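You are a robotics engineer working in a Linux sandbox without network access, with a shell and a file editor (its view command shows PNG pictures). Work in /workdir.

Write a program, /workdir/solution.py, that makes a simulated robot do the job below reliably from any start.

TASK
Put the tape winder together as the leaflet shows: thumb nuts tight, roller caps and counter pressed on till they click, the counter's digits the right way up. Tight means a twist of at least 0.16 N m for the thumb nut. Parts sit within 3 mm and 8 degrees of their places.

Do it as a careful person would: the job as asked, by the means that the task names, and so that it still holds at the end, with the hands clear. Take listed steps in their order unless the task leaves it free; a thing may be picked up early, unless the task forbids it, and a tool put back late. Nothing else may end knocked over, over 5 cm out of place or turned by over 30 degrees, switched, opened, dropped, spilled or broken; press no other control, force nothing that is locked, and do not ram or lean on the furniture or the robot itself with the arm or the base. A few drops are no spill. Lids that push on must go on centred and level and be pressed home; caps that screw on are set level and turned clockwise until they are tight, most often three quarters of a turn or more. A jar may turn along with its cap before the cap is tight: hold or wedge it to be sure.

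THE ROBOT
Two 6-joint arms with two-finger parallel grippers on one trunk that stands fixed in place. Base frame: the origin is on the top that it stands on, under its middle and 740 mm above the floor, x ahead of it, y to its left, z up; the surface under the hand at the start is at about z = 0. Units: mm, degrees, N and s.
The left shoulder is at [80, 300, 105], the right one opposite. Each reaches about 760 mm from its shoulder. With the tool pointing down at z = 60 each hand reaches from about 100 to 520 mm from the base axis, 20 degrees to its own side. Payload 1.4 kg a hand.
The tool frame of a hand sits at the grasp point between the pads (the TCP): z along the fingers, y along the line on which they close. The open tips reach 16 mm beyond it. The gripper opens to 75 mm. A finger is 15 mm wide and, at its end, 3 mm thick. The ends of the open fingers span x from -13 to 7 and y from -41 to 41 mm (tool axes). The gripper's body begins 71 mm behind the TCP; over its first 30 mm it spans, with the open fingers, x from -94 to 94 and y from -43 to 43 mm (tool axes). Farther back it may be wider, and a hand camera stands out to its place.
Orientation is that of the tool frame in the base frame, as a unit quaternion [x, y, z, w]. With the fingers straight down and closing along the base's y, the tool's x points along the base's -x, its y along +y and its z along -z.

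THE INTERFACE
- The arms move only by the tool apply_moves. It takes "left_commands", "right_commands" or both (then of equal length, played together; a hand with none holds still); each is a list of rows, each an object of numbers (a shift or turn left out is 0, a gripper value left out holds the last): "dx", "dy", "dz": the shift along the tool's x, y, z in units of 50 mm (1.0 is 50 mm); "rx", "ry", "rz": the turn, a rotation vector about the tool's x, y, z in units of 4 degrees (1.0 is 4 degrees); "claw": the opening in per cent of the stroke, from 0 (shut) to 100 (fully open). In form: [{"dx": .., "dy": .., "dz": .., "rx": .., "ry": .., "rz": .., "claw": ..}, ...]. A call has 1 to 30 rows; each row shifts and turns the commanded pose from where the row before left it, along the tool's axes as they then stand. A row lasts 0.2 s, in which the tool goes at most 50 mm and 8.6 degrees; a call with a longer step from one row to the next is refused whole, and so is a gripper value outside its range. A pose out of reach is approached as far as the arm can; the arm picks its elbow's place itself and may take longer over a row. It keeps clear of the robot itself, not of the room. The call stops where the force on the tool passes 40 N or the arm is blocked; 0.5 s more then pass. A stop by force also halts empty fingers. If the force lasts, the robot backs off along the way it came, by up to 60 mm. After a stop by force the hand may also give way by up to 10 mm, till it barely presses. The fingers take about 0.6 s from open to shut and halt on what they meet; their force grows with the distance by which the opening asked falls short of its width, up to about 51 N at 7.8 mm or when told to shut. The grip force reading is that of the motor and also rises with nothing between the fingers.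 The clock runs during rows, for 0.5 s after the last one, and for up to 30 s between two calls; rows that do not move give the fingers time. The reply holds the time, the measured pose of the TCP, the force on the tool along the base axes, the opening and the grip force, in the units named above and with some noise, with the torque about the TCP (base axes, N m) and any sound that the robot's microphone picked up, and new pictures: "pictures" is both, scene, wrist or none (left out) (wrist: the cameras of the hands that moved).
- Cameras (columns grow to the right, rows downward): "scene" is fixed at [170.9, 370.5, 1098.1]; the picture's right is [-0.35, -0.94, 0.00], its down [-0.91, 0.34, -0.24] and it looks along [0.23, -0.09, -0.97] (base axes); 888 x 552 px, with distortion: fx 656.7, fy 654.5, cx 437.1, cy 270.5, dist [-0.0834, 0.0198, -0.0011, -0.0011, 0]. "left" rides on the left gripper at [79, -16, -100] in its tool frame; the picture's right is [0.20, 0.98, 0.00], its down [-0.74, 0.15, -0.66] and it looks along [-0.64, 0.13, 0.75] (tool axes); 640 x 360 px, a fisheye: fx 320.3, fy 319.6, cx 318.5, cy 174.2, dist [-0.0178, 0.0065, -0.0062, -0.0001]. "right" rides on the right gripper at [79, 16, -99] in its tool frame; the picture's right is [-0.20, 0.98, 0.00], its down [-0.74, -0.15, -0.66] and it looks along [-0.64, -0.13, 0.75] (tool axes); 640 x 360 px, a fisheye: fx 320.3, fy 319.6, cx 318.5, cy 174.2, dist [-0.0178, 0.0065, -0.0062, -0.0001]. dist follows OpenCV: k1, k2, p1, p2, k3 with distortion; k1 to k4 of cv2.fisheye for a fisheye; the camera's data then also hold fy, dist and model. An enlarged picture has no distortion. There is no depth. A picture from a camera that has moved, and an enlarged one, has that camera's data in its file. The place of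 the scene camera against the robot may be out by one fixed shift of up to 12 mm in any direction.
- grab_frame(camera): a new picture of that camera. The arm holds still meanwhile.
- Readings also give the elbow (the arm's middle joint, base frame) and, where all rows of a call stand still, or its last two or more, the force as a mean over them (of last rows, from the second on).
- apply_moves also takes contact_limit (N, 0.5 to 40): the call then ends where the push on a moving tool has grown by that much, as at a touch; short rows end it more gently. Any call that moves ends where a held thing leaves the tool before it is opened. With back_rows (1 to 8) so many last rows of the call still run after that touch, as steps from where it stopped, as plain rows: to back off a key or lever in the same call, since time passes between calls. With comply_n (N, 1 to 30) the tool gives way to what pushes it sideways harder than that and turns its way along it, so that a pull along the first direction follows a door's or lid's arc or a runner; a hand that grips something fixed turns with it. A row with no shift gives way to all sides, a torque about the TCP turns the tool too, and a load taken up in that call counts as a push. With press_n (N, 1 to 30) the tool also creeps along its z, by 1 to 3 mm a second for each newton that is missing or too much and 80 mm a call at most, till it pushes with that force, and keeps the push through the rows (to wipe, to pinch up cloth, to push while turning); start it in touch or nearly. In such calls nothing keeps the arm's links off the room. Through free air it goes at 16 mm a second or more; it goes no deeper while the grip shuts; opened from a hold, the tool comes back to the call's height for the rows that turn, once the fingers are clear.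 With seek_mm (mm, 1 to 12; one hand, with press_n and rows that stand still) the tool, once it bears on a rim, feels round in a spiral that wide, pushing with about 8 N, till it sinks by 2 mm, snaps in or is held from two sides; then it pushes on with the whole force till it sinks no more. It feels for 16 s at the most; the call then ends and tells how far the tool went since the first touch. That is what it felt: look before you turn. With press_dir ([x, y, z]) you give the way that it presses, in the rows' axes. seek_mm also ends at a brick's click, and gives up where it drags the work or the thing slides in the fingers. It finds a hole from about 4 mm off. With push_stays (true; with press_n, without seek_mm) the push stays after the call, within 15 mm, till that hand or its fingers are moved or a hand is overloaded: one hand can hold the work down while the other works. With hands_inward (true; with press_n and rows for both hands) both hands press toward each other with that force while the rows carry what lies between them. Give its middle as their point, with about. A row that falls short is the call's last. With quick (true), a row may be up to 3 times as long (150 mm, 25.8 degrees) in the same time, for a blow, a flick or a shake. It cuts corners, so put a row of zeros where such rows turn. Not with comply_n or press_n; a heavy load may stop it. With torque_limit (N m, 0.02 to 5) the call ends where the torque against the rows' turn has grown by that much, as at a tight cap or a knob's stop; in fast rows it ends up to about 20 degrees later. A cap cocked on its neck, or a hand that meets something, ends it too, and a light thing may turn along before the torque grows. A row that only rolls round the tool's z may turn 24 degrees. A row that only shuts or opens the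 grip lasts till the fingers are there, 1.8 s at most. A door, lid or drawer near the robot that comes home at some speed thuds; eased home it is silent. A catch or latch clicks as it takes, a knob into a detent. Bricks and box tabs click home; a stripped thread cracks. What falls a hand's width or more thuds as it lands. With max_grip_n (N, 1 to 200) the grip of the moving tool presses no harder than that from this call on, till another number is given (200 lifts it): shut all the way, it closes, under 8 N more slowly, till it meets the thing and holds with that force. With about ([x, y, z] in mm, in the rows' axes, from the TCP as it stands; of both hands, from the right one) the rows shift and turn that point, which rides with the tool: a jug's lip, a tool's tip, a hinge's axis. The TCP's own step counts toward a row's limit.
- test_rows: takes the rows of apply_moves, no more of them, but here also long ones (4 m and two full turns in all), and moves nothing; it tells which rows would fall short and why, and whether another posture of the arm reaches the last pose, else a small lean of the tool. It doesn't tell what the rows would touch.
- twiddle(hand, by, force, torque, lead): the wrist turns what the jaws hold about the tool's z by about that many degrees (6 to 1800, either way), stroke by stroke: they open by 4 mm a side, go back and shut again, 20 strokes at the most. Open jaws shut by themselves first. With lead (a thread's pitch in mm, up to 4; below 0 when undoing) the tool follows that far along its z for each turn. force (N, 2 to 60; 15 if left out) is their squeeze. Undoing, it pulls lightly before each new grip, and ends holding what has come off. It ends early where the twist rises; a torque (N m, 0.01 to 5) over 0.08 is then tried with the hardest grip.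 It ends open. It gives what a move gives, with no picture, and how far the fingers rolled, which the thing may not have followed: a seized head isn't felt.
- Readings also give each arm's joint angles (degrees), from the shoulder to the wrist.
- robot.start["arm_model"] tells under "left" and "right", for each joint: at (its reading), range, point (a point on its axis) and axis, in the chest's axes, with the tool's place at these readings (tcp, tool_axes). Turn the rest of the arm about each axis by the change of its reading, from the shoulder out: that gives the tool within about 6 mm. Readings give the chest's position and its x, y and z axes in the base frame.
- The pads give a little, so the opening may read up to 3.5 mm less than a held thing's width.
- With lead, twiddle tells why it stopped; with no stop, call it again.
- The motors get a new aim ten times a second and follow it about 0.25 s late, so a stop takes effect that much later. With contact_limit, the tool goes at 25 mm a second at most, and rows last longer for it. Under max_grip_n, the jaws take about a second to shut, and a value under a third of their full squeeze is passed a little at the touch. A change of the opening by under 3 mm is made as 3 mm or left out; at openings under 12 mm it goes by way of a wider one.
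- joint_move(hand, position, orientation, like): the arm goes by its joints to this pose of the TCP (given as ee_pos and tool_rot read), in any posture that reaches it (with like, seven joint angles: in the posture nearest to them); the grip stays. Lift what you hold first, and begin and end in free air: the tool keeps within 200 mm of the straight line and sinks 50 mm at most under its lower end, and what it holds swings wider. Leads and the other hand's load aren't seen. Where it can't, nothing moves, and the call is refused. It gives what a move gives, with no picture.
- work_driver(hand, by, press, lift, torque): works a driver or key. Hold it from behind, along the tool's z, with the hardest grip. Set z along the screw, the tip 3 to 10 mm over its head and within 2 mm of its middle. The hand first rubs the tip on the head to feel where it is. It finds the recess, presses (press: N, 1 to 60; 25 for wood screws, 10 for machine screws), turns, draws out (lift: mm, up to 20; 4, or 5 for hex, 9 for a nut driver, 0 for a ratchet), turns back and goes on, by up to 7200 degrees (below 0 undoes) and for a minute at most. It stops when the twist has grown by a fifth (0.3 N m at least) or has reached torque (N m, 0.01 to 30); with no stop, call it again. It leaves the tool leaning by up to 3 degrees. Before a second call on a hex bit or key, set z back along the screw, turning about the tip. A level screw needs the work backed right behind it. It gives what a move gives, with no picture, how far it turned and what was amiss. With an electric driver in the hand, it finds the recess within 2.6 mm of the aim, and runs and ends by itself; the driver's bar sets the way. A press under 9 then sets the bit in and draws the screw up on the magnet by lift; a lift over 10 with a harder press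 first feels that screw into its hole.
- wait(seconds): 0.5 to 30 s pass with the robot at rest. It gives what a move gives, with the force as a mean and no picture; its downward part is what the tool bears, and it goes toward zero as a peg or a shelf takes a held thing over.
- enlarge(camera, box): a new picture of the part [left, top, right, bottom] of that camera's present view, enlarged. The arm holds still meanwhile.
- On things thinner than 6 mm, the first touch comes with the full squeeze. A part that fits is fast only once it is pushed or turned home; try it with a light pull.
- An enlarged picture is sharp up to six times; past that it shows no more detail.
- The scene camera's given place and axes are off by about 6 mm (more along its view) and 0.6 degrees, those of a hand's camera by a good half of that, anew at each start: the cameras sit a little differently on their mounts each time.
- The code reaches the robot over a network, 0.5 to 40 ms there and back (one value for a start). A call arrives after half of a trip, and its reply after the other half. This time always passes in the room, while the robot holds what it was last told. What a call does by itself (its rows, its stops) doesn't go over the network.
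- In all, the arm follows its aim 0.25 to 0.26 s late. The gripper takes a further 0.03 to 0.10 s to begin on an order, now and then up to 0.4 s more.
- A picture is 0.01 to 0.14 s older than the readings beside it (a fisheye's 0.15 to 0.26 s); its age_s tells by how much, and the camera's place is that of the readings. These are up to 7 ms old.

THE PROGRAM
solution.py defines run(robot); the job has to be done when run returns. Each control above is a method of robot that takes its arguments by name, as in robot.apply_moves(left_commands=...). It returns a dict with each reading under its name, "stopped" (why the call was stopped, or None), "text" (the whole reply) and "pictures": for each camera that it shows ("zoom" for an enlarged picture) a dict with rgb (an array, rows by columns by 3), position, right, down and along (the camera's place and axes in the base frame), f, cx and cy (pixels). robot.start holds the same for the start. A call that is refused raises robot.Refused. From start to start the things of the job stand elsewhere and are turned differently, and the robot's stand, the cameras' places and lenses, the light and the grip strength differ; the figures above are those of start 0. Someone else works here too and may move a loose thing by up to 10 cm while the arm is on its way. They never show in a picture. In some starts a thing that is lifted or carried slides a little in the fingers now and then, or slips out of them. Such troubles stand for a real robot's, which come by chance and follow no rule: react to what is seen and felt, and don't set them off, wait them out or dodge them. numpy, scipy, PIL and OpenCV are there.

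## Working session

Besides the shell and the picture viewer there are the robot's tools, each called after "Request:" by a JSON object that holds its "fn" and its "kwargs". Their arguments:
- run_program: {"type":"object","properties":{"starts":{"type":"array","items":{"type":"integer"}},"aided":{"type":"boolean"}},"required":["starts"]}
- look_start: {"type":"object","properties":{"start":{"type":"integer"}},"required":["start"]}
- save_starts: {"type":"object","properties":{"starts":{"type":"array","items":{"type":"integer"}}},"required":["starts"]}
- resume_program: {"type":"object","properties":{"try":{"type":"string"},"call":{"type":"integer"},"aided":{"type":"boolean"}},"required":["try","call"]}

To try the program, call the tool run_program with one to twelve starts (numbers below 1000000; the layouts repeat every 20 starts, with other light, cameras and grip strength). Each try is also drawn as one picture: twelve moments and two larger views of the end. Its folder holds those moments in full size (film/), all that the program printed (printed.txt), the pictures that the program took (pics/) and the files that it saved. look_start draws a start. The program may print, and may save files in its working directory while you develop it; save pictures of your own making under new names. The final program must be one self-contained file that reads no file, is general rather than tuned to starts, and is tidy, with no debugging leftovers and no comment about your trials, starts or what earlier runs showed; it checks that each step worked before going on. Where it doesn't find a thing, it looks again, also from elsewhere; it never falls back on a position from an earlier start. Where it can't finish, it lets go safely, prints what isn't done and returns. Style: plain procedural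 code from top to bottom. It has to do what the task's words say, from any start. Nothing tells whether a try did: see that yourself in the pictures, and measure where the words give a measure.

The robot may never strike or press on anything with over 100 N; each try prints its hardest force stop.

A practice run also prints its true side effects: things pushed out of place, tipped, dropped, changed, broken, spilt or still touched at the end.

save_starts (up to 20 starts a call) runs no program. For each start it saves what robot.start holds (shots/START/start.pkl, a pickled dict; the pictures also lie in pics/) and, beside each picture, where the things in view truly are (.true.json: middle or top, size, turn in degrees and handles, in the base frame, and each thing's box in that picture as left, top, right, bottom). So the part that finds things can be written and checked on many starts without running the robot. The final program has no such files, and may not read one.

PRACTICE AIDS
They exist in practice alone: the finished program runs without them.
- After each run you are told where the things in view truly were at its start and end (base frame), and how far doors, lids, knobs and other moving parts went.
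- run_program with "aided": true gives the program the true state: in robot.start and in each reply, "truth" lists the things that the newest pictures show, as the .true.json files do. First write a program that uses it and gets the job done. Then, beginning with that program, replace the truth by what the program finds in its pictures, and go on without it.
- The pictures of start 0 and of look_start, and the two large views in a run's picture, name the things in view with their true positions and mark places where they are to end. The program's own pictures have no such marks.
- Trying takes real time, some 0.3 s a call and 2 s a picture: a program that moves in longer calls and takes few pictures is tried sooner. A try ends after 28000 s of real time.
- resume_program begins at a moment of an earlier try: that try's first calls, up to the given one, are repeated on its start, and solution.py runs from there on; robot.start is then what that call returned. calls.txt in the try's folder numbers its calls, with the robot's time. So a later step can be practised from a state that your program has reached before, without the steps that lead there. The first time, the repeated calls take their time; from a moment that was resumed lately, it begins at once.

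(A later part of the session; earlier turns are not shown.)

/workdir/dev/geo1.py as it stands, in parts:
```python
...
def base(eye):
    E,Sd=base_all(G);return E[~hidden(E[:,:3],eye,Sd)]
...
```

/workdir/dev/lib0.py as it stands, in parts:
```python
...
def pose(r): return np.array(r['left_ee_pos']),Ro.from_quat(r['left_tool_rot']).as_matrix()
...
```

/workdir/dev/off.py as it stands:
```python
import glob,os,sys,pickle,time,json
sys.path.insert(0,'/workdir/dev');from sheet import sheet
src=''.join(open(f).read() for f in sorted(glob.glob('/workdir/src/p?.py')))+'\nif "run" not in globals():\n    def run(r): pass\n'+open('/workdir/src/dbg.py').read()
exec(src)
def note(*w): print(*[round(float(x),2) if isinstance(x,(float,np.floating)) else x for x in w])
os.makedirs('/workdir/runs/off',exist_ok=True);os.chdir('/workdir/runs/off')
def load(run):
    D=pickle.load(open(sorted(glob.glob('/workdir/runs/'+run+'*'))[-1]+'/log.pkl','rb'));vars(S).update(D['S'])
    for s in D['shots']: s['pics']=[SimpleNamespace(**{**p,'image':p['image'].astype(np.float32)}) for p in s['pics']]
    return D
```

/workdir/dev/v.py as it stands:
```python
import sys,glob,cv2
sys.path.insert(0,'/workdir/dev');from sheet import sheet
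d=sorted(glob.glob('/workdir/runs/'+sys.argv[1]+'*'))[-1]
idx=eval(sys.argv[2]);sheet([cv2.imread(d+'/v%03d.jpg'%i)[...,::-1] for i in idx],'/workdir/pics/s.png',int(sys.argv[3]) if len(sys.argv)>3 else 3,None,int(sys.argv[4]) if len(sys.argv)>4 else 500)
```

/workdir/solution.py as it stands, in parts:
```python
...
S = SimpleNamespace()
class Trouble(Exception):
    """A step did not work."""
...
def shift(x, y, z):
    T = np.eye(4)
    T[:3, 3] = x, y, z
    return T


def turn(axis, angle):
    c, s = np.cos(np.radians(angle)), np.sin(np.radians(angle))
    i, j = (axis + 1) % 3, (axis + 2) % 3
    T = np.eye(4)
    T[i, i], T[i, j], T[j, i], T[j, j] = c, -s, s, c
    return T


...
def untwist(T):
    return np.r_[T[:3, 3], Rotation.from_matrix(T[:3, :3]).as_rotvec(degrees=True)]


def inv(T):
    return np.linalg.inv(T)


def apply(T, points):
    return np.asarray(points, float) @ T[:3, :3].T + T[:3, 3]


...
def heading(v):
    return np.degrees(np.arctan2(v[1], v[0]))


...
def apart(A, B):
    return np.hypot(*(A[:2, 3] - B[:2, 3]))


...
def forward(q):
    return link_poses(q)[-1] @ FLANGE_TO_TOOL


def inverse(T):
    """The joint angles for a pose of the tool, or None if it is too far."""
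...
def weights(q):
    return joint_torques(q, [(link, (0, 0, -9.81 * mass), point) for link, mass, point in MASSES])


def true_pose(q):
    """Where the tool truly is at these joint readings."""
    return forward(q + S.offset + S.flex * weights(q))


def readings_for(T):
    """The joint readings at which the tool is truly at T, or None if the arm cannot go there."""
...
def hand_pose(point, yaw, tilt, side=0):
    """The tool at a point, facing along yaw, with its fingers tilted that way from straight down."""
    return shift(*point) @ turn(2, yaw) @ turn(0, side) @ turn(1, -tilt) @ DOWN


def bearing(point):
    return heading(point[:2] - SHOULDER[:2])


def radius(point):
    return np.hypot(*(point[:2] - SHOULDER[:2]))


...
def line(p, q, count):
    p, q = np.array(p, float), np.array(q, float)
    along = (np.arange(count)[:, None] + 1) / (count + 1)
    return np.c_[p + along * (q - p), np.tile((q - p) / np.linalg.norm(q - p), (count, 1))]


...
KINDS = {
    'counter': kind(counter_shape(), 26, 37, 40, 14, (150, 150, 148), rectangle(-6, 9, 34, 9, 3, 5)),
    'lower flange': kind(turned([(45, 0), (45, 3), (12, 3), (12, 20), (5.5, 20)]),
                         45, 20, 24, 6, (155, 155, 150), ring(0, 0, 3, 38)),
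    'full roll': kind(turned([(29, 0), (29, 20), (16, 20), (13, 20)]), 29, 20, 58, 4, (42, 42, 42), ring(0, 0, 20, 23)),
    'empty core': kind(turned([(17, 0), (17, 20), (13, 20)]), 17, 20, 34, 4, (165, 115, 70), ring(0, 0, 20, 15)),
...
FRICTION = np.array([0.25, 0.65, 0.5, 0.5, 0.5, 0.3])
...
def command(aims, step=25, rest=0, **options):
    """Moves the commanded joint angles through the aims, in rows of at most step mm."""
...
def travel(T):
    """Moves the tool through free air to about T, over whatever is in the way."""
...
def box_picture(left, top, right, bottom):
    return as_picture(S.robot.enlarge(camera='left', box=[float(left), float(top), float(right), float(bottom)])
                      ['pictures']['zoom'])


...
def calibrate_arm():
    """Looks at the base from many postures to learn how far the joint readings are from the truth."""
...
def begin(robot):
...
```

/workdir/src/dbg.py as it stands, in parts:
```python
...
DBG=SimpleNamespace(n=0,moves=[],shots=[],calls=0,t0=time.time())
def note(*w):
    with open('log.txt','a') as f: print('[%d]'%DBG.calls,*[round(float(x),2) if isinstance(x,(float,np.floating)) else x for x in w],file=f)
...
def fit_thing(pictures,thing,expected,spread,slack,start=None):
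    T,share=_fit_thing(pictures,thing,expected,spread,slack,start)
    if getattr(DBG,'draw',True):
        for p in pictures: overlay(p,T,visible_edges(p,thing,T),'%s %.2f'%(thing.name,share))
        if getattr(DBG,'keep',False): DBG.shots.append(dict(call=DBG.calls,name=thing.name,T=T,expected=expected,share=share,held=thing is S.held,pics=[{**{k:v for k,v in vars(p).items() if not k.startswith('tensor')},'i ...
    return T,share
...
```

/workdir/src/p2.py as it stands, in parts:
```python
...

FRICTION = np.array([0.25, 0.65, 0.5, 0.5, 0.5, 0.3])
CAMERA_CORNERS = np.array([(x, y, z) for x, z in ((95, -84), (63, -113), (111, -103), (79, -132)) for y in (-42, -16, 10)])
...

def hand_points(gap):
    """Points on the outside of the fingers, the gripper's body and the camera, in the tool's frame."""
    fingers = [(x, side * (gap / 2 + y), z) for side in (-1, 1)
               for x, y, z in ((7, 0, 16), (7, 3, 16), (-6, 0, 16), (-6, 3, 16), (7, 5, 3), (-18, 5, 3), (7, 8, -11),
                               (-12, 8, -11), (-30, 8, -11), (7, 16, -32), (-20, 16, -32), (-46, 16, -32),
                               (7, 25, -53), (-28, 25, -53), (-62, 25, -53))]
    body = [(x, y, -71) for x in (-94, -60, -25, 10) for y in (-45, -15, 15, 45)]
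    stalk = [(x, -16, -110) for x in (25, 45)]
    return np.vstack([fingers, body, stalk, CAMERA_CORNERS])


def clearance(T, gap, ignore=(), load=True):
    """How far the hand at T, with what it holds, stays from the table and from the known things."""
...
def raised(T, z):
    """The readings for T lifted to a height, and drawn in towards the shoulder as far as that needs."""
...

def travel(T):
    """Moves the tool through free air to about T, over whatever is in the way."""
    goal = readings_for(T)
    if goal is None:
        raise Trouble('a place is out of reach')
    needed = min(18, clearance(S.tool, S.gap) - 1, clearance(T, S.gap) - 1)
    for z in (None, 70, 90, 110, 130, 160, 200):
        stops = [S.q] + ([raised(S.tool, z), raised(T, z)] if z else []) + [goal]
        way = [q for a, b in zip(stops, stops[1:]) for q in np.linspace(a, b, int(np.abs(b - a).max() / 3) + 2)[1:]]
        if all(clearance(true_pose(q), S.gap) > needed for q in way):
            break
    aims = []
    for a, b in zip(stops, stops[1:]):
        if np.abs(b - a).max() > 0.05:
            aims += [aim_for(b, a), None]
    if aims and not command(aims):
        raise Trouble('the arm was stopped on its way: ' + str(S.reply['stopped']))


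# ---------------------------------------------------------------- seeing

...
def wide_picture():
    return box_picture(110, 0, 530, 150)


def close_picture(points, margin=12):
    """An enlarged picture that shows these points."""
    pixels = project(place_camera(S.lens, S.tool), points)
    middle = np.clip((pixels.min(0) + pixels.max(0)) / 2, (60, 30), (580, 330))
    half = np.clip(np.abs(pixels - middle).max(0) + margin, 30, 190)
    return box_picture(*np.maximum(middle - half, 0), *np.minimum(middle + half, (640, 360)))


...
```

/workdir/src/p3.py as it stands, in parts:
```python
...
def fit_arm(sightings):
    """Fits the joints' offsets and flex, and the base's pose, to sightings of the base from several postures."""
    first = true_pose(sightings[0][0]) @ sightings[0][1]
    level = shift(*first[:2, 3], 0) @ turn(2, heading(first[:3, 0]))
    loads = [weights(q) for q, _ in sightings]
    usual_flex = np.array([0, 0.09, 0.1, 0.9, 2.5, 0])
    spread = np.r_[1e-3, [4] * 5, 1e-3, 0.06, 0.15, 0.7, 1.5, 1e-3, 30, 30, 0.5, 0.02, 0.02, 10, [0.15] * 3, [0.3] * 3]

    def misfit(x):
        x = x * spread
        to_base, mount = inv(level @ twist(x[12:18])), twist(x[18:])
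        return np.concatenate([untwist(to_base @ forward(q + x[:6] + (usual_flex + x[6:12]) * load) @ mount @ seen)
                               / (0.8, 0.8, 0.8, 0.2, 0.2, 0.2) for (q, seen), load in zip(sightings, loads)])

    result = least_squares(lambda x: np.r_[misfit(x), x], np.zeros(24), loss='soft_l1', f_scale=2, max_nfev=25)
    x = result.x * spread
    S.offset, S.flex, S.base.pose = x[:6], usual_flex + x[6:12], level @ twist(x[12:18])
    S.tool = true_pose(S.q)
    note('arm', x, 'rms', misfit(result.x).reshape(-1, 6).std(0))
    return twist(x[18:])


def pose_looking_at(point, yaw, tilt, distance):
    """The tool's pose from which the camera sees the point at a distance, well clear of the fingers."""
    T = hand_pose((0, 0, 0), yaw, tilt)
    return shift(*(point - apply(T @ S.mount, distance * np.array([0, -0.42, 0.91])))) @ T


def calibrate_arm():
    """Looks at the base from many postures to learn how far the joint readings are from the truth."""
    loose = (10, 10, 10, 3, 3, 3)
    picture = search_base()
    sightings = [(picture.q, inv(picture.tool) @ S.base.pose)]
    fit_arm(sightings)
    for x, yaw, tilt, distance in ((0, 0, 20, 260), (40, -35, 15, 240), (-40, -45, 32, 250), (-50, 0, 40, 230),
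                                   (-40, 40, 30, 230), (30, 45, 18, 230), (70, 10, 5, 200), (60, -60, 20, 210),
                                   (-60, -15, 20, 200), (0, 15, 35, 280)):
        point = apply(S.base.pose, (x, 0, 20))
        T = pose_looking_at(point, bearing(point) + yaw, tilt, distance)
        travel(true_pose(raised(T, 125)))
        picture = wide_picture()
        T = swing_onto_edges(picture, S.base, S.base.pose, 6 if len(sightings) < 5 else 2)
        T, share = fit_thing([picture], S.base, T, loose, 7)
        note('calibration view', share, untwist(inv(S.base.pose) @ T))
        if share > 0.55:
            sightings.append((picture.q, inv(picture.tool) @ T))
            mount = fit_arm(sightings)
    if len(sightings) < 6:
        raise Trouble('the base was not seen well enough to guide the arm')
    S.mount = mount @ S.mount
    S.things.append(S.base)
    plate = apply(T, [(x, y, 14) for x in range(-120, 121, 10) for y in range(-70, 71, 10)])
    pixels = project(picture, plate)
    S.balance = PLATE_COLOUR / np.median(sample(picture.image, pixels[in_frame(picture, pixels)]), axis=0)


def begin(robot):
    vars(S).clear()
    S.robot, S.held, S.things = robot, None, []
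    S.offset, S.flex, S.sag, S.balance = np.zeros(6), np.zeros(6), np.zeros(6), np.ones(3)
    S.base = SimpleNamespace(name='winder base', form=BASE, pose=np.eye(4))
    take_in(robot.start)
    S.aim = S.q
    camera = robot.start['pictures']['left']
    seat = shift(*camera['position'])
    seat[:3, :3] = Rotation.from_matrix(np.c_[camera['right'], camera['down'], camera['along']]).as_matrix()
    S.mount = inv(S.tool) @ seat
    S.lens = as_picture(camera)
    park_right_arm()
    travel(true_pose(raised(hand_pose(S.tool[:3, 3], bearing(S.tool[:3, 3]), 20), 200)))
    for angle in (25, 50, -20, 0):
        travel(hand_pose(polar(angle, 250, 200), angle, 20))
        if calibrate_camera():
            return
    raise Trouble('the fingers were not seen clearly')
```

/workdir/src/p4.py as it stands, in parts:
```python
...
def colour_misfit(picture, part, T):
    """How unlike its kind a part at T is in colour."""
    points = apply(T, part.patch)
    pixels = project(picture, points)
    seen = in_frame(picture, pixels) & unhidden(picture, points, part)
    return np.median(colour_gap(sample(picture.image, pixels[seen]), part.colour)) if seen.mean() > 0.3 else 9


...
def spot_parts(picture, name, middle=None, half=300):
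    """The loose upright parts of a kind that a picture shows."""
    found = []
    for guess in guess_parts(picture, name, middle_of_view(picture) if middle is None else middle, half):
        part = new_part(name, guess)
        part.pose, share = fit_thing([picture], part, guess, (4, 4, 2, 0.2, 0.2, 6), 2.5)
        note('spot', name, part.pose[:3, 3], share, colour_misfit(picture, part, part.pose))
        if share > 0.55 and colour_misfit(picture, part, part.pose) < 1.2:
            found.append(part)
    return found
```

```bash
cd /workdir
cut -c1-220 runs/011_start1/log.txt | tail -8; cat > dev/o3.py <<'E'
exec(open('/workdir/dev/off.py').read())
D=load('011_start1');S.held=None
import matplotlib
E
python3 -c "import matplotlib" ; cat > dev/o3.py <<'E'
exec(open('/workdir/dev/off.py').read())
D=load('011_start1');S.held=None
R=S.rec
A=np.array([r[1] for r in R]);Q=np.array([r[2] for r in R]);Tq=np.array([inverse(S.base.pose@inv(r[3])) for r in R])
E=Tq-(Q+S.offset+np.array([S.flex*weights(q) for q in Q]))
W=np.full((1500,1800,3),255,np.uint8)
col=[(0,0,255),(0,160,0),(255,0,0)]
for j in range(6):
    y0=125+250*j
    for k,v in enumerate((A[:,j]-A[0,j],Q[:,j]-A[0,j],Q[:,j]-A[0,j]+E[:,j]-np.median(E[:,j]))):
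        cv2.polylines(W,[np.c_[np.arange(len(v))*11+20,y0-v*70].astype(np.int32)],False,col[k],1,cv2.LINE_AA)
    for g in(-1,0,1): cv2.line(W,(0,y0+70*g),(1800,y0+70*g),(210,210,210))
cv2.imwrite('/workdir/pics/s.png',W)
for j in(0,4,5): print(j,E[26*j:26*j+26,j])
E
python3 dev/o3.py
```

```text
[25] arm [ 0.   -1.25 -0.08 -0.46  1.59  2.79  0.    0.01 -0.05 -0.12 -2.15 -0.   -2.01  0.15  0.   -0.    0.    0.09 -0.04  0.01  0.01 -0.24 -0.16 -0.04] rms [0.65 0.52 0.25 0.31 0.46 0.5 ]
[27] calibration view 0.86 [-1.5  -1.2   0.1  -0.08 -0.09 -0.05]
[27] arm [ 0.   -1.04 -0.27 -0.45  1.63  2.72  0.    0.   -0.04 -0.21 -2.48  0.   -2.12 -0.09 -0.   -0.    0.    0.07 -0.07  0.02  0.02 -0.2  -0.15 -0.09] rms [0.82 0.53 0.2  0.38 0.53 0.46]
[29] calibration view 0.85 [-0.14 -0.99 -0.25 -0.15 -0.18  0.11]
[29] arm [ 0.   -1.12 -0.11 -0.44  1.63  2.77 -0.    0.   -0.06 -0.18 -2.42  0.   -1.16 -0.74 -0.01 -0.    0.    0.21 -0.07  0.02  0.02 -0.22 -0.16 -0.08] rms [0.8  0.58 0.26 0.38 0.5  0.6 ]
[31] calibration view 0.85 [ 0.47 -1.11 -0.17  0.06 -0.21 -0.12]
[31] arm [-0.   -1.09 -0.16 -0.41  1.62  2.72  0.   -0.   -0.05 -0.27 -2.21 -0.   -1.54 -0.58 -0.05 -0.    0.    0.08 -0.08  0.02  0.02 -0.19 -0.18 -0.07] rms [0.79 0.72 0.25 0.34 0.5  0.58]
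[344] real s 234.62 sim t 202.8
0 [ 0.07 -0.07 -0.15 -0.18 -0.21 -0.2  -0.2  -0.14  0.1   0.03  0.07  0.13  0.12  0.09  0.09  0.04  0.09  0.1   0.09  0.06 -0.04 -0.17 -0.19 -0.23 -0.22 -0.21]
4 [-0.14 -0.13 -0.14 -0.25 -0.23 -0.2  -0.24 -0.15 -0.14 -0.13 -0.12 -0.12 -0.08 -0.04 -0.03 -0.06 -0.06 -0.08 -0.1  -0.09 -0.1  -0.1  -0.1  -0.11 -0.22 -0.25]
5 [-0.14 -0.08 -0.09 -0.11 -0.11 -0.11 -0.1  -0.09 -0.09 -0.09 -0.02 -0.01  0.03  0.03  0.03 -0.   -0.01 -0.02 -0.03 -0.06 -0.02 -0.02 -0.02  0.   -0.01 -0.07]Traceback (most recent call last):
  File "<string>", line 1, in <module>
    import matplotlib
ModuleNotFoundError: No module named 'matplotlib'
```

View /workdir/pics/s.png

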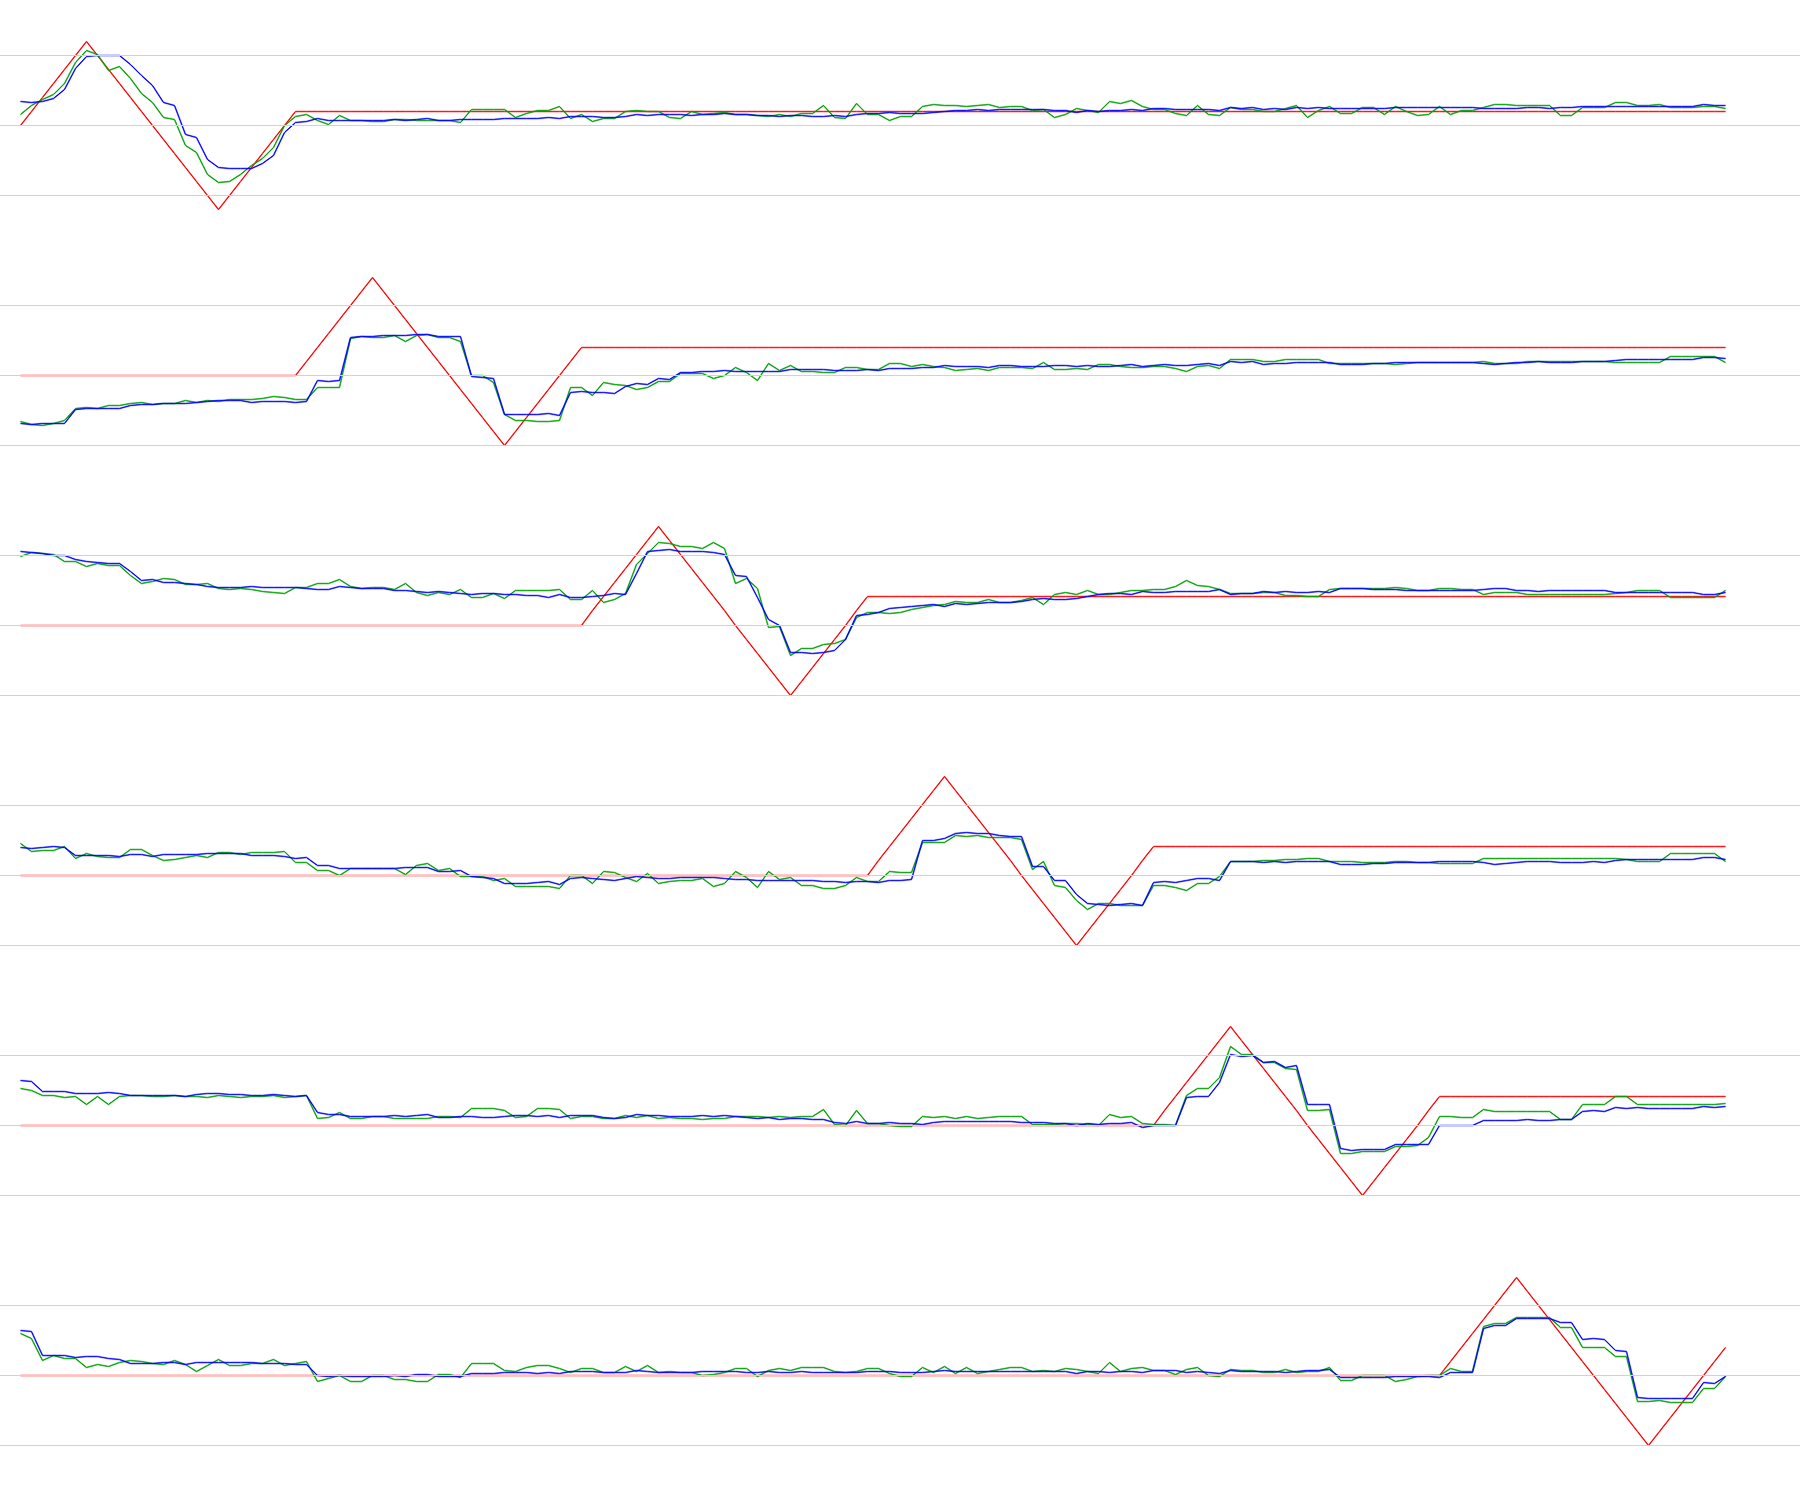

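```bash
cd /workdir; cat > src/t3.py <<'E'
def jac(q):
    P=forward(q)
    return np.array([(forward(q+d)-P)[:3,3]/0.01 for d in np.eye(6)*.01]).T
def run(robot):
    begin(robot)
    calibrate_arm()
    DBG.draw=False
    S.rec=[];rng=np.random.default_rng(1)
    for k,(xy,yaw,tilt) in enumerate((((-86,20),-20,30),((0,-40),20,20))):
        pt=apply(S.base.pose,xy+(110,))
        T0=hand_pose(pt,bearing(pt)+yaw,tilt)
        travel(shift(0,0,25)@T0)
        q0=readings_for(T0);J=jac(q0)
        d=np.zeros(6);d[[1,3]]=np.linalg.lstsq(J[:,[1,3]],[0,0,-1],rcond=None)[0]
        note('d',d,'full',readings_for(shift(0,0,-1)@T0)-q0)
        side=np.array([1,0,1,0,1,1.])
        lag=FRICTION*(np.sign(d)-side)
        for mode in range(3):
            for i in range(6):
                e=np.r_[rng.uniform(-1.5,1.5,2),0];G=shift(*e)@T0;q=readings_for(G)
                top=q-20*d+lag
                up=q-20*d+FRICTION*(-np.sign(d)-side)
                aims=[up+side*2.5,None,up,None]
                if mode==0: aims+=[q-10*d+lag,q+lag]
                if mode==1: aims+=[q-h*d+lag for h in(16,12,8,4,0)]
                if mode==2: aims+=[q-12*d+lag,q-4*d+lag,None,None,q+lag]
                command(aims,rest=1,step=40)
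                for j in range(3 if i>3 else 1):
                    if j: command([q+4*j*d+lag],rest=1)
                    p=box_picture(160,20,480,200)
                    T,share=fit_thing([p],S.base,S.base.pose,(10,10,10,3,3,3),3)
                    tool=S.base.pose@inv(T)@p.tool
                    Rz=turn(2,-bearing(pt))[:3,:3]
                    note(k,mode,i,j,'true',Rz@(tool-G)[:3,3],'read',Rz@(S.tool-G)[:3,3],'dq',inverse(tool)-inverse(G),share)
E
cat src/p?.py src/t3.py src/dbg.py > solution.py
```

```text
(no output)
```

Request:
{"fn": "run_program", "kwargs": {"starts": [3]}}

```text
start 3: the program ran to its end; ended at 154 s after 153 calls; force stops 0; side effects: none; picture: runs/012_start3/film.png
truly, at the start (base frame, mm): winder base middle [433.0, 311.0, 34.0], turned -133.0 degrees; lower flange middle [778.0, 445.0, 14.0], turned -135.0 degrees; lower flange middle [693.0, 361.0, 14.0], turned -135.0 degrees; full roll middle [701.0, 539.0, 14.0], turned -135.0 degrees; upper flange middle [375.0, 42.0, 12.0], turned -135.0 degrees; empty core middle [647.0, 484.0, 14.0], turned -135.0 degrees; crank flange middle [290.0, -42.0, 12.0], turned -135.0 degrees; guide roller middle [331.0, 120.0, 16.0], turned -135.0 degrees; guide roller middle [293.0, 82.0, 16.0], turned -135.0 degrees; guide roller middle [255.0, 44.0, 16.0], turned -135.0 degrees; thumb nut middle [170.0, 47.0, 13.0], turned 135.0 degrees; thumb nut middle [214.0, 3.0, 13.0], turned 135.0 degrees; roller cap middle [287.0, 164.0, 11.0], turned 135.0 degrees; roller cap middle [249.0, 126.0, 11.0], turned 135.0 degrees; roller cap middle [211.0, 88.0, 11.0], turned 135.0 degrees; counter middle [595.0, 433.0, 23.0], turned -135.0 degrees
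truly, at the end (base frame, mm): winder base middle [433.0, 311.0, 34.0], turned -133.0 degrees; lower flange middle [778.0, 445.0, 14.0], turned -135.0 degrees; lower flange middle [693.0, 361.0, 14.0], turned -135.0 degrees; full roll middle [701.0, 539.0, 14.0], turned -135.0 degrees; upper flange middle [375.0, 42.0, 12.0], turned -135.0 degrees; empty core middle [647.0, 484.0, 14.0], turned -135.0 degrees; crank flange middle [290.0, -42.0, 12.0], turned -135.0 degrees; guide roller middle [331.0, 120.0, 16.0], turned -135.0 degrees; guide roller middle [293.0, 82.0, 16.0], turned -135.0 degrees; guide roller middle [255.0, 44.0, 16.0], turned -135.0 degrees; thumb nut middle [170.0, 47.0, 13.0], turned 135.0 degrees; thumb nut middle [214.0, 3.0, 13.0], turned 135.0 degrees; roller cap middle [287.0, 164.0, 11.0], turned 135.0 degrees; roller cap middle [249.0, 126.0, 11.0], turned 135.0 degrees; roller cap middle [211.0, 88.0, 11.0], turned 135.0 degrees; counter middle [595.0, 433.0, 23.0], turned -135.0 degrees
```

```bash
cd /workdir; grep -v -e arm -e calib runs/012_start3/log.txt | cut -c1-150
```

```text
[9] fingers [ 0.19  3.28 -2.77 -0.17  0.14 -0.02] 0.97
[11] base guesses [np.float64(0.11808669656203288), np.float64(0.7473841554559043)]
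[32] d [0.   0.13 0.   0.   0.   0.  ] full [ 0.    0.    0.22 -0.23 -0.    0.  ]
[34] 0 0 0 0 true [-1.13  0.65 -0.37] read [-0.64 -0.41 -1.15] dq [-0.05 -0.23  0.39 -0.17  0.3   0.82] 0.75
[36] 0 0 1 0 true [-0.65 -1.25  5.9 ] read [-0.77 -0.51  4.92] dq [ 0.11 -0.95  0.28 -0.16 -0.09  0.07] 0.81
[38] 0 0 2 0 true [ 0.42 -0.19  4.68] read [ 0.63 -0.14  3.17] dq [-0.01 -0.71  0.21 -0.34 -0.11 -0.01] 0.85
[40] 0 0 3 0 true [-1.24  0.68  3.1 ] read [-1.11  1.48  2.05] dq [-0.17 -0.8   0.61 -0.33 -0.27 -0.21] 0.81
[42] 0 0 4 0 true [0.03 0.68 2.91] read [0.16 0.72 1.94] dq [-0.18 -0.54  0.29 -0.31 -0.28 -0.1 ] 0.83
[44] 0 0 4 1 true [-0.13  0.72 -1.94] read [ 0.1   1.26 -2.64] dq [-0.12  0.    0.44 -0.46  0.09  0.67] 0.75
[46] 0 0 4 2 true [-0.09  0.74 -6.01] read [ 0.32  0.83 -6.83] dq [-0.13  0.55  0.42 -0.44  0.05  0.65] 0.73
[48] 0 0 5 0 true [-0.11  0.35  3.26] read [-0.08  0.83  2.46] dq [-0.1  -0.65  0.4  -0.38 -0.2  -0.19] 0.82
[50] 0 0 5 1 true [-0.05  0.4  -1.53] read [ 0.04  1.04 -2.64] dq [-0.12  0.01  0.34 -0.32 -0.25 -0.25] 0.81
[52] 0 0 5 2 true [-0.23  0.49 -6.25] read [ 0.11  0.95 -6.95] dq [-0.06  0.55  0.45 -0.45  0.2   0.76] 0.73
[54] 0 1 0 0 true [0.03 0.71 1.51] read [0.15 1.08 0.93] dq [-0.16 -0.35  0.28 -0.3  -0.25 -0.17] 0.82
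[56] 0 1 1 0 true [0.16 0.41 2.48] read [0.46 0.51 1.63] dq [-0.08 -0.39  0.13 -0.17 -0.12 -0.17] 0.81
[58] 0 1 2 0 true [ 0.91 -0.86  4.32] read [ 1.18 -0.16  3.05] dq [ 0.14 -0.43 -0.17 -0.06  0.06 -0.08] 0.79
[60] 0 1 3 0 true [-0.24 -0.23  0.7 ] read [ 0.01  0.64 -0.06] dq [ 0.03 -0.27  0.28 -0.22 -0.04 -0.2 ] 0.77
[62] 0 1 4 0 true [0.3  0.56 2.08] read [0.6  1.01 0.81] dq [-0.07 -0.37  0.2  -0.27 -0.07 -0.3 ] 0.81
[64] 0 1 4 1 true [ 0.81  0.78 -3.2 ] read [ 0.99  0.97 -3.91] dq [-0.04  0.46 -0.02 -0.21  0.29  0.64] 0.77
[66] 0 1 4 2 true [ 0.55  0.73 -3.93] read [ 0.7   1.02 -4.81] dq [-0.03  0.51  0.04 -0.21  0.34  0.68] 0.75
[68] 0 1 5 0 true [-0.09 -1.23  1.82] read [ 0.19 -0.54  1.11] dq [ 0.16 -0.3   0.11 -0.1   0.04  0.07] 0.82
[70] 0 1 5 1 true [-0.11 -1.1  -1.85] read [ 0.07 -0.4  -2.56] dq [ 0.18  0.07  0.29 -0.33  0.39  1.05] 0.75
[72] 0 1 5 2 true [-0.29 -0.93 -7.54] read [ 0.14 -0.6  -8.27] dq [ 0.14  0.86  0.2  -0.18  0.27  0.84] 0.75
[74] 0 2 0 0 true [ 1.37 -0.76  3.84] read [ 1.55 -1.18  2.7 ] dq [ 0.06 -0.29 -0.26 -0.09 -0.06  0.15] 0.86
[76] 0 2 1 0 true [ 0.84 -1.64  1.75] read [ 1.04 -0.77  0.85] dq [ 0.19  0.21 -0.7   0.5  -0.05  0.04] 0.78
[78] 0 2 2 0 true [ 0.28 -1.53  1.99] read [ 0.47 -1.27  1.33] dq [ 0.26 -0.22 -0.06 -0.03  0.23  0.16] 0.8
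[80] 0 2 3 0 true [-0.2  -0.51  1.11] read [-0.72 -0.14 -0.19] dq [-0.13  0.26 -0.69  0.89 -1.02 -2.01] 0.69
[82] 0 2 4 0 true [-0.27 -1.15  1.12] read [-0.24 -1.49  0.38] dq [ 0.17 -0.4   0.43 -0.43  0.29  0.92] 0.76
[84] 0 2 4 1 true [ 0.83 -1.45 -1.06] read [ 0.11 -0.71 -2.07] dq [-0.01  0.83 -1.12  1.07 -1.02 -1.95] 0.68
[86] 0 2 4 2 true [-0.08 -1.15 -7.21] read [ 0.1  -0.79 -7.78] dq [ 0.16  0.9   0.07 -0.11  0.28  0.93] 0.71
[88] 0 2 5 0 true [ 0.78 -1.76  2.68] read [ 1.1  -1.19  1.81] dq [ 0.25 -0.29 -0.05 -0.15  0.07  0.03] 0.81
[90] 0 2 5 1 true [ 0.78 -1.7  -2.01] read [ 0.76 -1.44 -2.78] dq [ 0.32  0.26  0.05 -0.31  0.54  1.07] 0.74
[92] 0 2 5 2 true [ 0.49 -1.66 -6.37] read [ 0.64 -1.4  -7.26] dq [ 0.29  0.84  0.02 -0.2   0.46  1.01] 0.72
[93] d [0.   0.18 0.   0.   0.   0.  ] full [ 0.    0.01  0.21 -0.23  0.    0.  ]
[95] 1 0 0 0 true [ 0.32 -1.35  3.35] read [ 0.6  -1.66  2.33] dq [-0.08  0.12 -0.93  0.92 -0.58  0.19] 0.83
[97] 1 0 1 0 true [-0.28 -0.81  1.81] read [-0.31 -0.87  0.44] dq [-0.15  0.35 -0.91  1.03 -0.59  0.07] 0.82
[99] 1 0 2 0 true [ 0.89 -2.    2.68] read [ 0.75 -2.05  1.89] dq [ 0.05  0.54 -1.32  1.2  -0.54  0.13] 0.83
[101] 1 0 3 0 true [ 1.84 -2.32  2.62] read [ 1.8  -2.23  1.99] dq [ 0.12  0.57 -1.31  0.96 -0.48  0.17] 0.81
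[103] 1 0 4 0 true [ 1.51 -1.57  2.63] read [ 1.61 -1.63  1.8 ] dq [-0.02  0.49 -1.22  0.94 -0.58 -0.01] 0.82
[105] 1 0 4 1 true [ 1.51 -1.69 -2.46] read [ 1.62 -1.83 -3.37] dq [ 0.03  1.31 -1.14  0.88 -0.49  0.05] 0.8
[107] 1 0 4 2 true [ 1.3  -1.71 -5.72] read [ 1.42 -1.69 -6.78] dq [ 0.    1.97 -1.29  1.09 -0.56  0.05] 0.83
[109] 1 0 5 0 true [ 0.75 -0.92  2.32] read [ 0.89 -0.93  1.36] dq [-0.12  0.66 -1.39  1.31 -0.54  0.09] 0.81
[111] 1 0 5 1 true [ 0.77 -0.76 -3.09] read [ 0.76 -0.6  -4.03] dq [-0.16  1.62 -1.44  1.36 -0.63 -0.09] 0.84
[113] 1 0 5 2 true [ 0.68 -0.93 -5.34] read [ 0.7  -0.79 -6.22] dq [-0.19  2.02 -1.46  1.4  -0.75 -0.09] 0.85
[115] 1 1 0 0 true [-0.28 -1.22  2.44] read [-0.25 -1.12  1.28] dq [-0.07  0.36 -1.06  1.19 -0.58 -0.06] 0.85
[117] 1 1 1 0 true [-0.05 -0.47  0.69] read [-0.06 -0.63 -0.11] dq [-0.11  0.76 -1.18  1.27 -0.42 -0.1 ] 0.81
[119] 1 1 2 0 true [ 0.01 -1.19  2.47] read [ 0.13 -1.    1.36] dq [-0.09  0.64 -1.43  1.52 -0.61 -0.03] 0.83
[121] 1 1 3 0 true [ 1.96 -0.46  3.45] read [ 2.08 -0.57  2.58] dq [-0.28  0.67 -1.63  1.25 -0.77 -0.14] 0.8
[123] 1 1 4 0 true [ 0.78 -0.19  3.49] read [ 0.58 -0.41  2.46] dq [-0.33  0.52 -1.48  1.37 -0.8  -0.19] 0.83
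[125] 1 1 4 1 true [ 0.8  -0.15 -0.3 ] read [ 0.88 -0.22 -1.13] dq [-0.34  1.14 -1.44  1.33 -0.83 -0.22] 0.81
[127] 1 1 4 2 true [ 0.74 -0.29 -4.75] read [ 0.89 -0.21 -5.88] dq [-0.3   1.95 -1.52  1.45 -0.77 -0.15] 0.81
[129] 1 1 5 0 true [ 0.93 -0.15  4.26] read [ 0.75 -0.08  3.16] dq [-0.31  0.58 -1.73  1.59 -0.79 -0.28] 0.84
[131] 1 1 5 1 true [ 1.02 -0.26  0.25] read [ 1.   -0.41 -0.65] dq [-0.24  1.15 -1.57  1.42 -0.65 -0.25] 0.81
[133] 1 1 5 2 true [ 0.96 -0.34 -3.51] read [ 0.94 -0.19 -4.7 ] dq [-0.23  1.87 -1.68  1.56 -0.65 -0.2 ] 0.82
[135] 1 2 0 0 true [ 0.21 -0.76  1.65] read [ 0.13 -0.96  0.94] dq [-0.2   0.59 -1.16  1.18 -0.71 -0.12] 0.81
[137] 1 2 1 0 true [ 0.64 -0.13  2.2 ] read [0.57 0.12 1.47] dq [-0.27  0.56 -1.25  1.15 -0.68 -0.26] 0.81
[139] 1 2 2 0 true [ 1.9  -0.13  1.14] read [ 1.76 -0.01  0.18] dq [-0.36  1.1  -1.69  1.34 -0.83 -0.15] 0.82
[141] 1 2 3 0 true [ 1.22 -0.42  3.87] read [ 1.22 -0.21  2.66] dq [-0.28  0.67 -1.74  1.55 -0.77 -0.22] 0.81
[143] 1 2 4 0 true [ 0.4  -0.57  4.36] read [ 0.29 -0.69  3.05] dq [-0.22  0.54 -1.72  1.7  -0.73 -0.27] 0.85
[145] 1 2 4 1 true [ 0.47 -0.26  0.25] read [ 0.45 -0.08 -0.58] dq [-0.26  1.23 -1.69  1.68 -0.7  -0.24] 0.84
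[147] 1 2 4 2 true [ 0.43 -0.3  -5.58] read [ 0.48 -0.17 -6.15] dq [-0.24  2.15 -1.59  1.59 -0.66 -0.22] 0.82
[149] 1 2 5 0 true [0.4  0.4  3.33] read [0.42 0.56 2.41] dq [-0.39  0.77 -1.78  1.77 -0.79 -0.4 ] 0.83
[151] 1 2 5 1 true [ 0.45  0.39 -1.06] read [ 0.43  0.37 -2.15] dq [-0.43  1.69 -2.01  2.02 -0.88 -0.39] 0.83
[153] 1 2 5 2 true [ 0.34  0.4  -4.36] read [ 0.57  0.05 -5.35] dq [-0.44  2.17 -1.89  1.92 -0.88 -0.41] 0.83
[153] real s 147.71 sim t 154.2
```

```bash
cd /workdir; cat > dev/o4.py <<'E'
exec(open('/workdir/dev/off.py').read())
D=load('012_start3');M=D['moves']
for a,b in zip(M,M[1:]):
    if b['call']>30 and b['t']-a['t']>1.6: print(b['call'],b['aim']-b['q'],end=' | ' if b['call']%4 else '\n')
E
python3 dev/o4.py; sed -n 33,36p runs/012_start3/calls.txt | cut -c1-700
```

```text
32 [-0.2   1.08 -1.63  0.77 -0.6  -0.7 ]
33 [-0.22  0.33 -0.16 -0.03 -0.26 -0.2 ] | 35 [-0.22  1.31 -0.49  0.33 -0.26 -0.31] | 37 [-0.18  0.84 -0.18  0.34 -0.24 -0.29] | 39 [ 0.05  1.06 -0.7   0.43 -0.13 -0.06] | 41 [-0.05  0.74 -0.25  0.29 -0.18 -0.27] | 47 [-0.08  1.03 -0.61  0.6  -0.29 -0.18] | 53 [ 0.    0.71 -0.42  0.45 -0.14 -0.19] | 55 [-0.12  0.61 -0.11  0.2  -0.26 -0.12] | 57 [-0.27  0.54  0.29 -0.02 -0.48 -0.27] | 59 [-0.16  0.61 -0.45  0.44 -0.43 -0.17] | 61 [-0.08  0.56 -0.21  0.33 -0.3   0.  ] | 67 [-0.3   0.61 -0.19  0.24 -0.49 -0.48] | 73 [-0.33  0.54  0.19  0.2  -0.31 -0.42] | 75 [-0.32  0.07  0.64 -0.42 -0.41 -0.33] | 77 [-0.46  0.54 -0.03  0.14 -0.68 -0.44] | 79 [-0.2   0.58 -0.38  0.19 -0.3  -0.22] | 81 [-0.38  0.51 -0.15  0.08 -0.33 -0.27] | 87 [-0.38  0.56 -0.02  0.29 -0.43 -0.37] | 93 [ 0.07 -0.95  0.75  0.64  0.54  0.45] | 94 [-0.46  0.65  0.02  0.07 -0.47 -0.68] | 96 [-0.32  0.39 -0.03 -0.09 -0.39 -0.46]
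98 [-0.5   0.5   0.12  0.01 -0.42 -0.62] | 100 [-0.53  0.31  0.36 -0.   -0.4  -0.56]
102 [-0.46  0.42  0.17  0.16 -0.44 -0.49] | 108 [-0.32  0.29  0.27 -0.13 -0.39 -0.54]
114 [-0.43  0.53 -0.03 -0.07 -0.52 -0.44] | 116 [-0.34  0.11  0.21 -0.29 -0.5  -0.36]
118 [-0.36  0.35  0.21 -0.23 -0.4  -0.38] | 120 [-0.19  0.16  0.69 -0.27 -0.18 -0.32]
122 [-0.23  0.43  0.34 -0.26 -0.32 -0.34] | 128 [-0.2   0.42  0.51 -0.39 -0.35 -0.23]
134 [-0.3   0.3   0.19 -0.22 -0.29 -0.33] | 136 [-0.14  0.43  0.11 -0.01 -0.27 -0.16]
138 [-0.11 -0.17  0.61 -0.28 -0.22 -0.34] | 140 [-0.14  0.22  0.65 -0.43 -0.17 -0.16]
142 [-0.29  0.4   0.52 -0.52 -0.34 -0.3 ] | 148 [-0.03  0.12  0.76 -0.73 -0.16 -0.05]
33 44.5 s apply_moves
34 44.6 s enlarge
35 46.5 s apply_moves
36 46.5 s enlarge
```

```bash
cd /workdir; python3 - <<'E'
p=open('src/p2.py').read()
a=p.index('FRICTION =');b=p.index('def hand_points')
p=p[:a]+'''FRICTION = np.array([0.3, 0.6, 0.55, 0.55, 0.45, 0.4])
BACKLASH = np.array([0.17, 0.09, 0.02, 0.02, 0.07, 0.05])
STIFFNESS = np.array([1.4, 1.4, 1.4, 0.175, 0.175, 0.175])
CAMERA_CORNERS = [(x, y, z) for x, z in ((95, -84), (63, -113), (111, -103), (79, -132)) for y in (-42, -16, 10)]


def take_in(reply):
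    """Keeps a reply's readings, less the backlash that the motors have taken up."""
    q = np.delete(reply['left_joint angles'], 2)
    finer = forward(q)
    finer[:3, 3] = reply['left_ee_pos']
    if q[2] > 35:
        q = inverse(finer)
    S.q = q if S.aim is None else q - BACKLASH * np.clip((S.aim - q) / FRICTION, -1, 1)
    S.tool = true_pose(S.q)
    S.gap = reply['left_finger_gap']
    S.reply = reply


def row_between(A, B):
    values = untwist(inv(A) @ B) / (50, 50, 50, 4, 4, 4)
    return dict(zip(('dx', 'dy', 'dz', 'rx', 'ry', 'rz'), values.tolist()))


def command(aims, step=25, **options):
    """Leads the commanded joint angles through the aims, in rows of at most step mm; tells whether all rows ran."""
    rows = []
    for aim in aims:
        length = max(np.linalg.norm((forward(aim) - forward(S.aim))[:3, 3]), 4 * np.abs(aim - S.aim).max())
        poses = [forward(q) for q in np.linspace(S.aim, aim, int(length / step) + 2)]
        rows += [row_between(A, B) for A, B in zip(poses, poses[1:])]
        S.aim = aim
    for first in range(0, len(rows), 30):
        take_in(S.robot.apply_moves(left_commands=rows[first:first + 30], **options))
        if S.reply['stopped']:
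            S.aim = S.q
            return False
    return True


def steer(goals, step=25, free=True, pause=True):
    """Takes the joints through the goals, leading each by its friction. In free air, the lag that is left
    afterwards shows how far the command has drifted."""
    aims, last, ways = [], S.q, np.zeros(6)
    for goal in goals:
        ways, last = goal - last, goal
        aims += [goal + (FRICTION + BACKLASH) * np.clip(ways / 0.25, -1, 1)] * (1 + pause)
    if not command(aims + aims[-1:] * (not pause), step):
        raise Trouble('the arm was stopped: ' + str(S.reply['stopped']))
    if free:
        S.aim = S.aim + 0.6 * (S.q - last) * (np.abs(ways) > 1)


def set_claw(gap, force=200):
    """Opens or shuts the fingers to a gap."""
    row = {'claw': float(np.clip(gap / 75 * 100, 0, 100))}
    take_in(S.robot.apply_moves(left_commands=[row, {'dx': 0}], max_grip_n=force))


def need(T):
    q = readings_for(T)
    if q is None:
        raise Trouble('a place is out of reach')
    return q


'''+p[b:]
a=p.index('def travel');b=p.index('# ---------------------------------------------------------------- seeing')
p=p[:a]+'''def travel(T):
    """Moves the tool through free air to about T, over whatever is in the way."""
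    goal = need(T)
    margin = min(18, clearance(S.tool, S.gap) - 1, clearance(T, S.gap) - 1)
    for z in (None, 70, 90, 110, 130, 160, 200):
        stops = [S.q] + [raised(P, z) for P in (S.tool, T) if z and P[2, 3] < z] + [goal]
        way = [q for a, b in zip(stops, stops[1:]) for q in np.linspace(a, b, int(np.abs(b - a).max() / 2.5) + 2)[1:]]
        if all(clearance(true_pose(q), S.gap) > margin for q in way):
            break
    steer(stops[1:])


'''+p[b:]
open('src/p2.py','w').write(p)
p=open('src/p3.py').read()
p=p.replace('''    S.offset, S.flex, S.sag, S.balance = np.zeros(6), np.zeros(6), np.zeros(6), np.ones(3)
''','''    S.aim, S.offset, S.flex, S.balance = None, np.zeros(6), np.zeros(6), np.ones(3)
''')
p=p.replace("usual_flex = np.array([0, 0.09, 0.1, 0.9, 2.5, 0])","usual_flex = np.array([0, 0.09, 0.08, 0.6, 0.5, 0])")
p=p.replace("0.06, 0.15, 0.7, 1.5, 1e-3, 30, 30, 0.5,","0.05, 0.1, 0.5, 0.7, 1e-3, 40, 40, 3,").replace("(0.8, 0.8, 0.8, 0.2, 0.2, 0.2)","(0.5, 0.5, 0.4, 0.1, 0.1, 0.15)")
p=p.replace("    note('arm', x, 'rms', misfit(result.x).reshape(-1, 6).std(0))\n","    S.armnote = ('arm', x, 'rms', misfit(result.x).reshape(-1, 6).std(0))\n")
p=p.replace("        note('calibration view', share, untwist(inv(S.base.pose) @ T))\n","")
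p=p.replace("    S.mount = mount @ S.mount\n","    S.mount = mount @ S.mount\n    note(len(sightings), *S.armnote, 'base', untwist(S.base.pose))\n")
open('src/p3.py','w').write(p)
p=open('src/p4.py').read()
p=p.replace('''        note('spot', name, part.pose[:3, 3], share, colour_misfit(picture, part, part.pose))
        if share > 0.55 and colour_misfit(picture, part, part.pose) < 1.2:
''','''        part.share = share
        if share > 0.55 and colour_misfit(picture, part, part.pose) < 1.2:
''')
p+='''

def look_towards(point, distance=250):
    """Brings the camera over a point, or as near to that as the arm can, and takes a wide picture."""
    tilt = np.interp(radius(point), (300, 700), (14, 33))
    T = pose_looking_at(point, bearing(point), tilt, distance)
    travel(true_pose(raised(T, 130)))
    return wide_picture()


def take_stock(picture, names):
    """Adds the parts that a picture shows to the known ones."""
    found = [part for name in names for part in spot_parts(picture, name)]
    for part in sorted(found, key=lambda part: -part.share - part.reach / 200):
        foot = apply(inv(S.base.pose), part.pose[:3, 3])
        on_base = abs(foot[0]) < 135 and abs(foot[1]) < 80
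        if not on_base and all(apart(part.pose, other.pose) > 0.8 * (part.reach + other.reach) for other in S.things[1:]):
            S.things.append(part)
            note('found', part.name, part.pose[:3, 3], heading(part.pose[:3, 0]), part.share)


def survey():
    for x, y in ((-285, 60), (285, 60)):
        take_stock(look_towards(apply(S.base.pose, (x, y, 0))), KINDS)

'''
open('src/p4.py','w').write(p)
E
cat > src/t4.py <<'E'
def run(robot):
    begin(robot)
    calibrate_arm()
    DBG.draw=False
    survey()
    DBG.draw=DBG.keep=True
    for name in KINDS:
        ps=[p for p in S.things if p.name==name]
        if not ps: continue
        part=min(ps,key=lambda p:radius(p.pose[:3,3]))
        c=part.pose[:3,3]
        for yaw,tilt,up in((0,15,40),(-35,35,25),(30,30,30)):
            if radius(c)>500: tilt=35;up=45
            T=hand_pose(c+(0,0,part.height+16+up),bearing(c)+yaw,tilt)
            q=raised(T,0)
            if clearance(true_pose(q),75)<8: q=raised(T,115)
            travel(true_pose(q))
            pic=close_picture(apply(part.pose,np.vstack(part.form.edges)[:,:3]))
            T,share=fit_thing([pic],part,part.pose,(4,4,2,.2,.2,6),4)
            note(name,T[:3,3],share)
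E
cat src/p?.py src/t4.py src/dbg.py > solution.py
```

```text
(no output)
```

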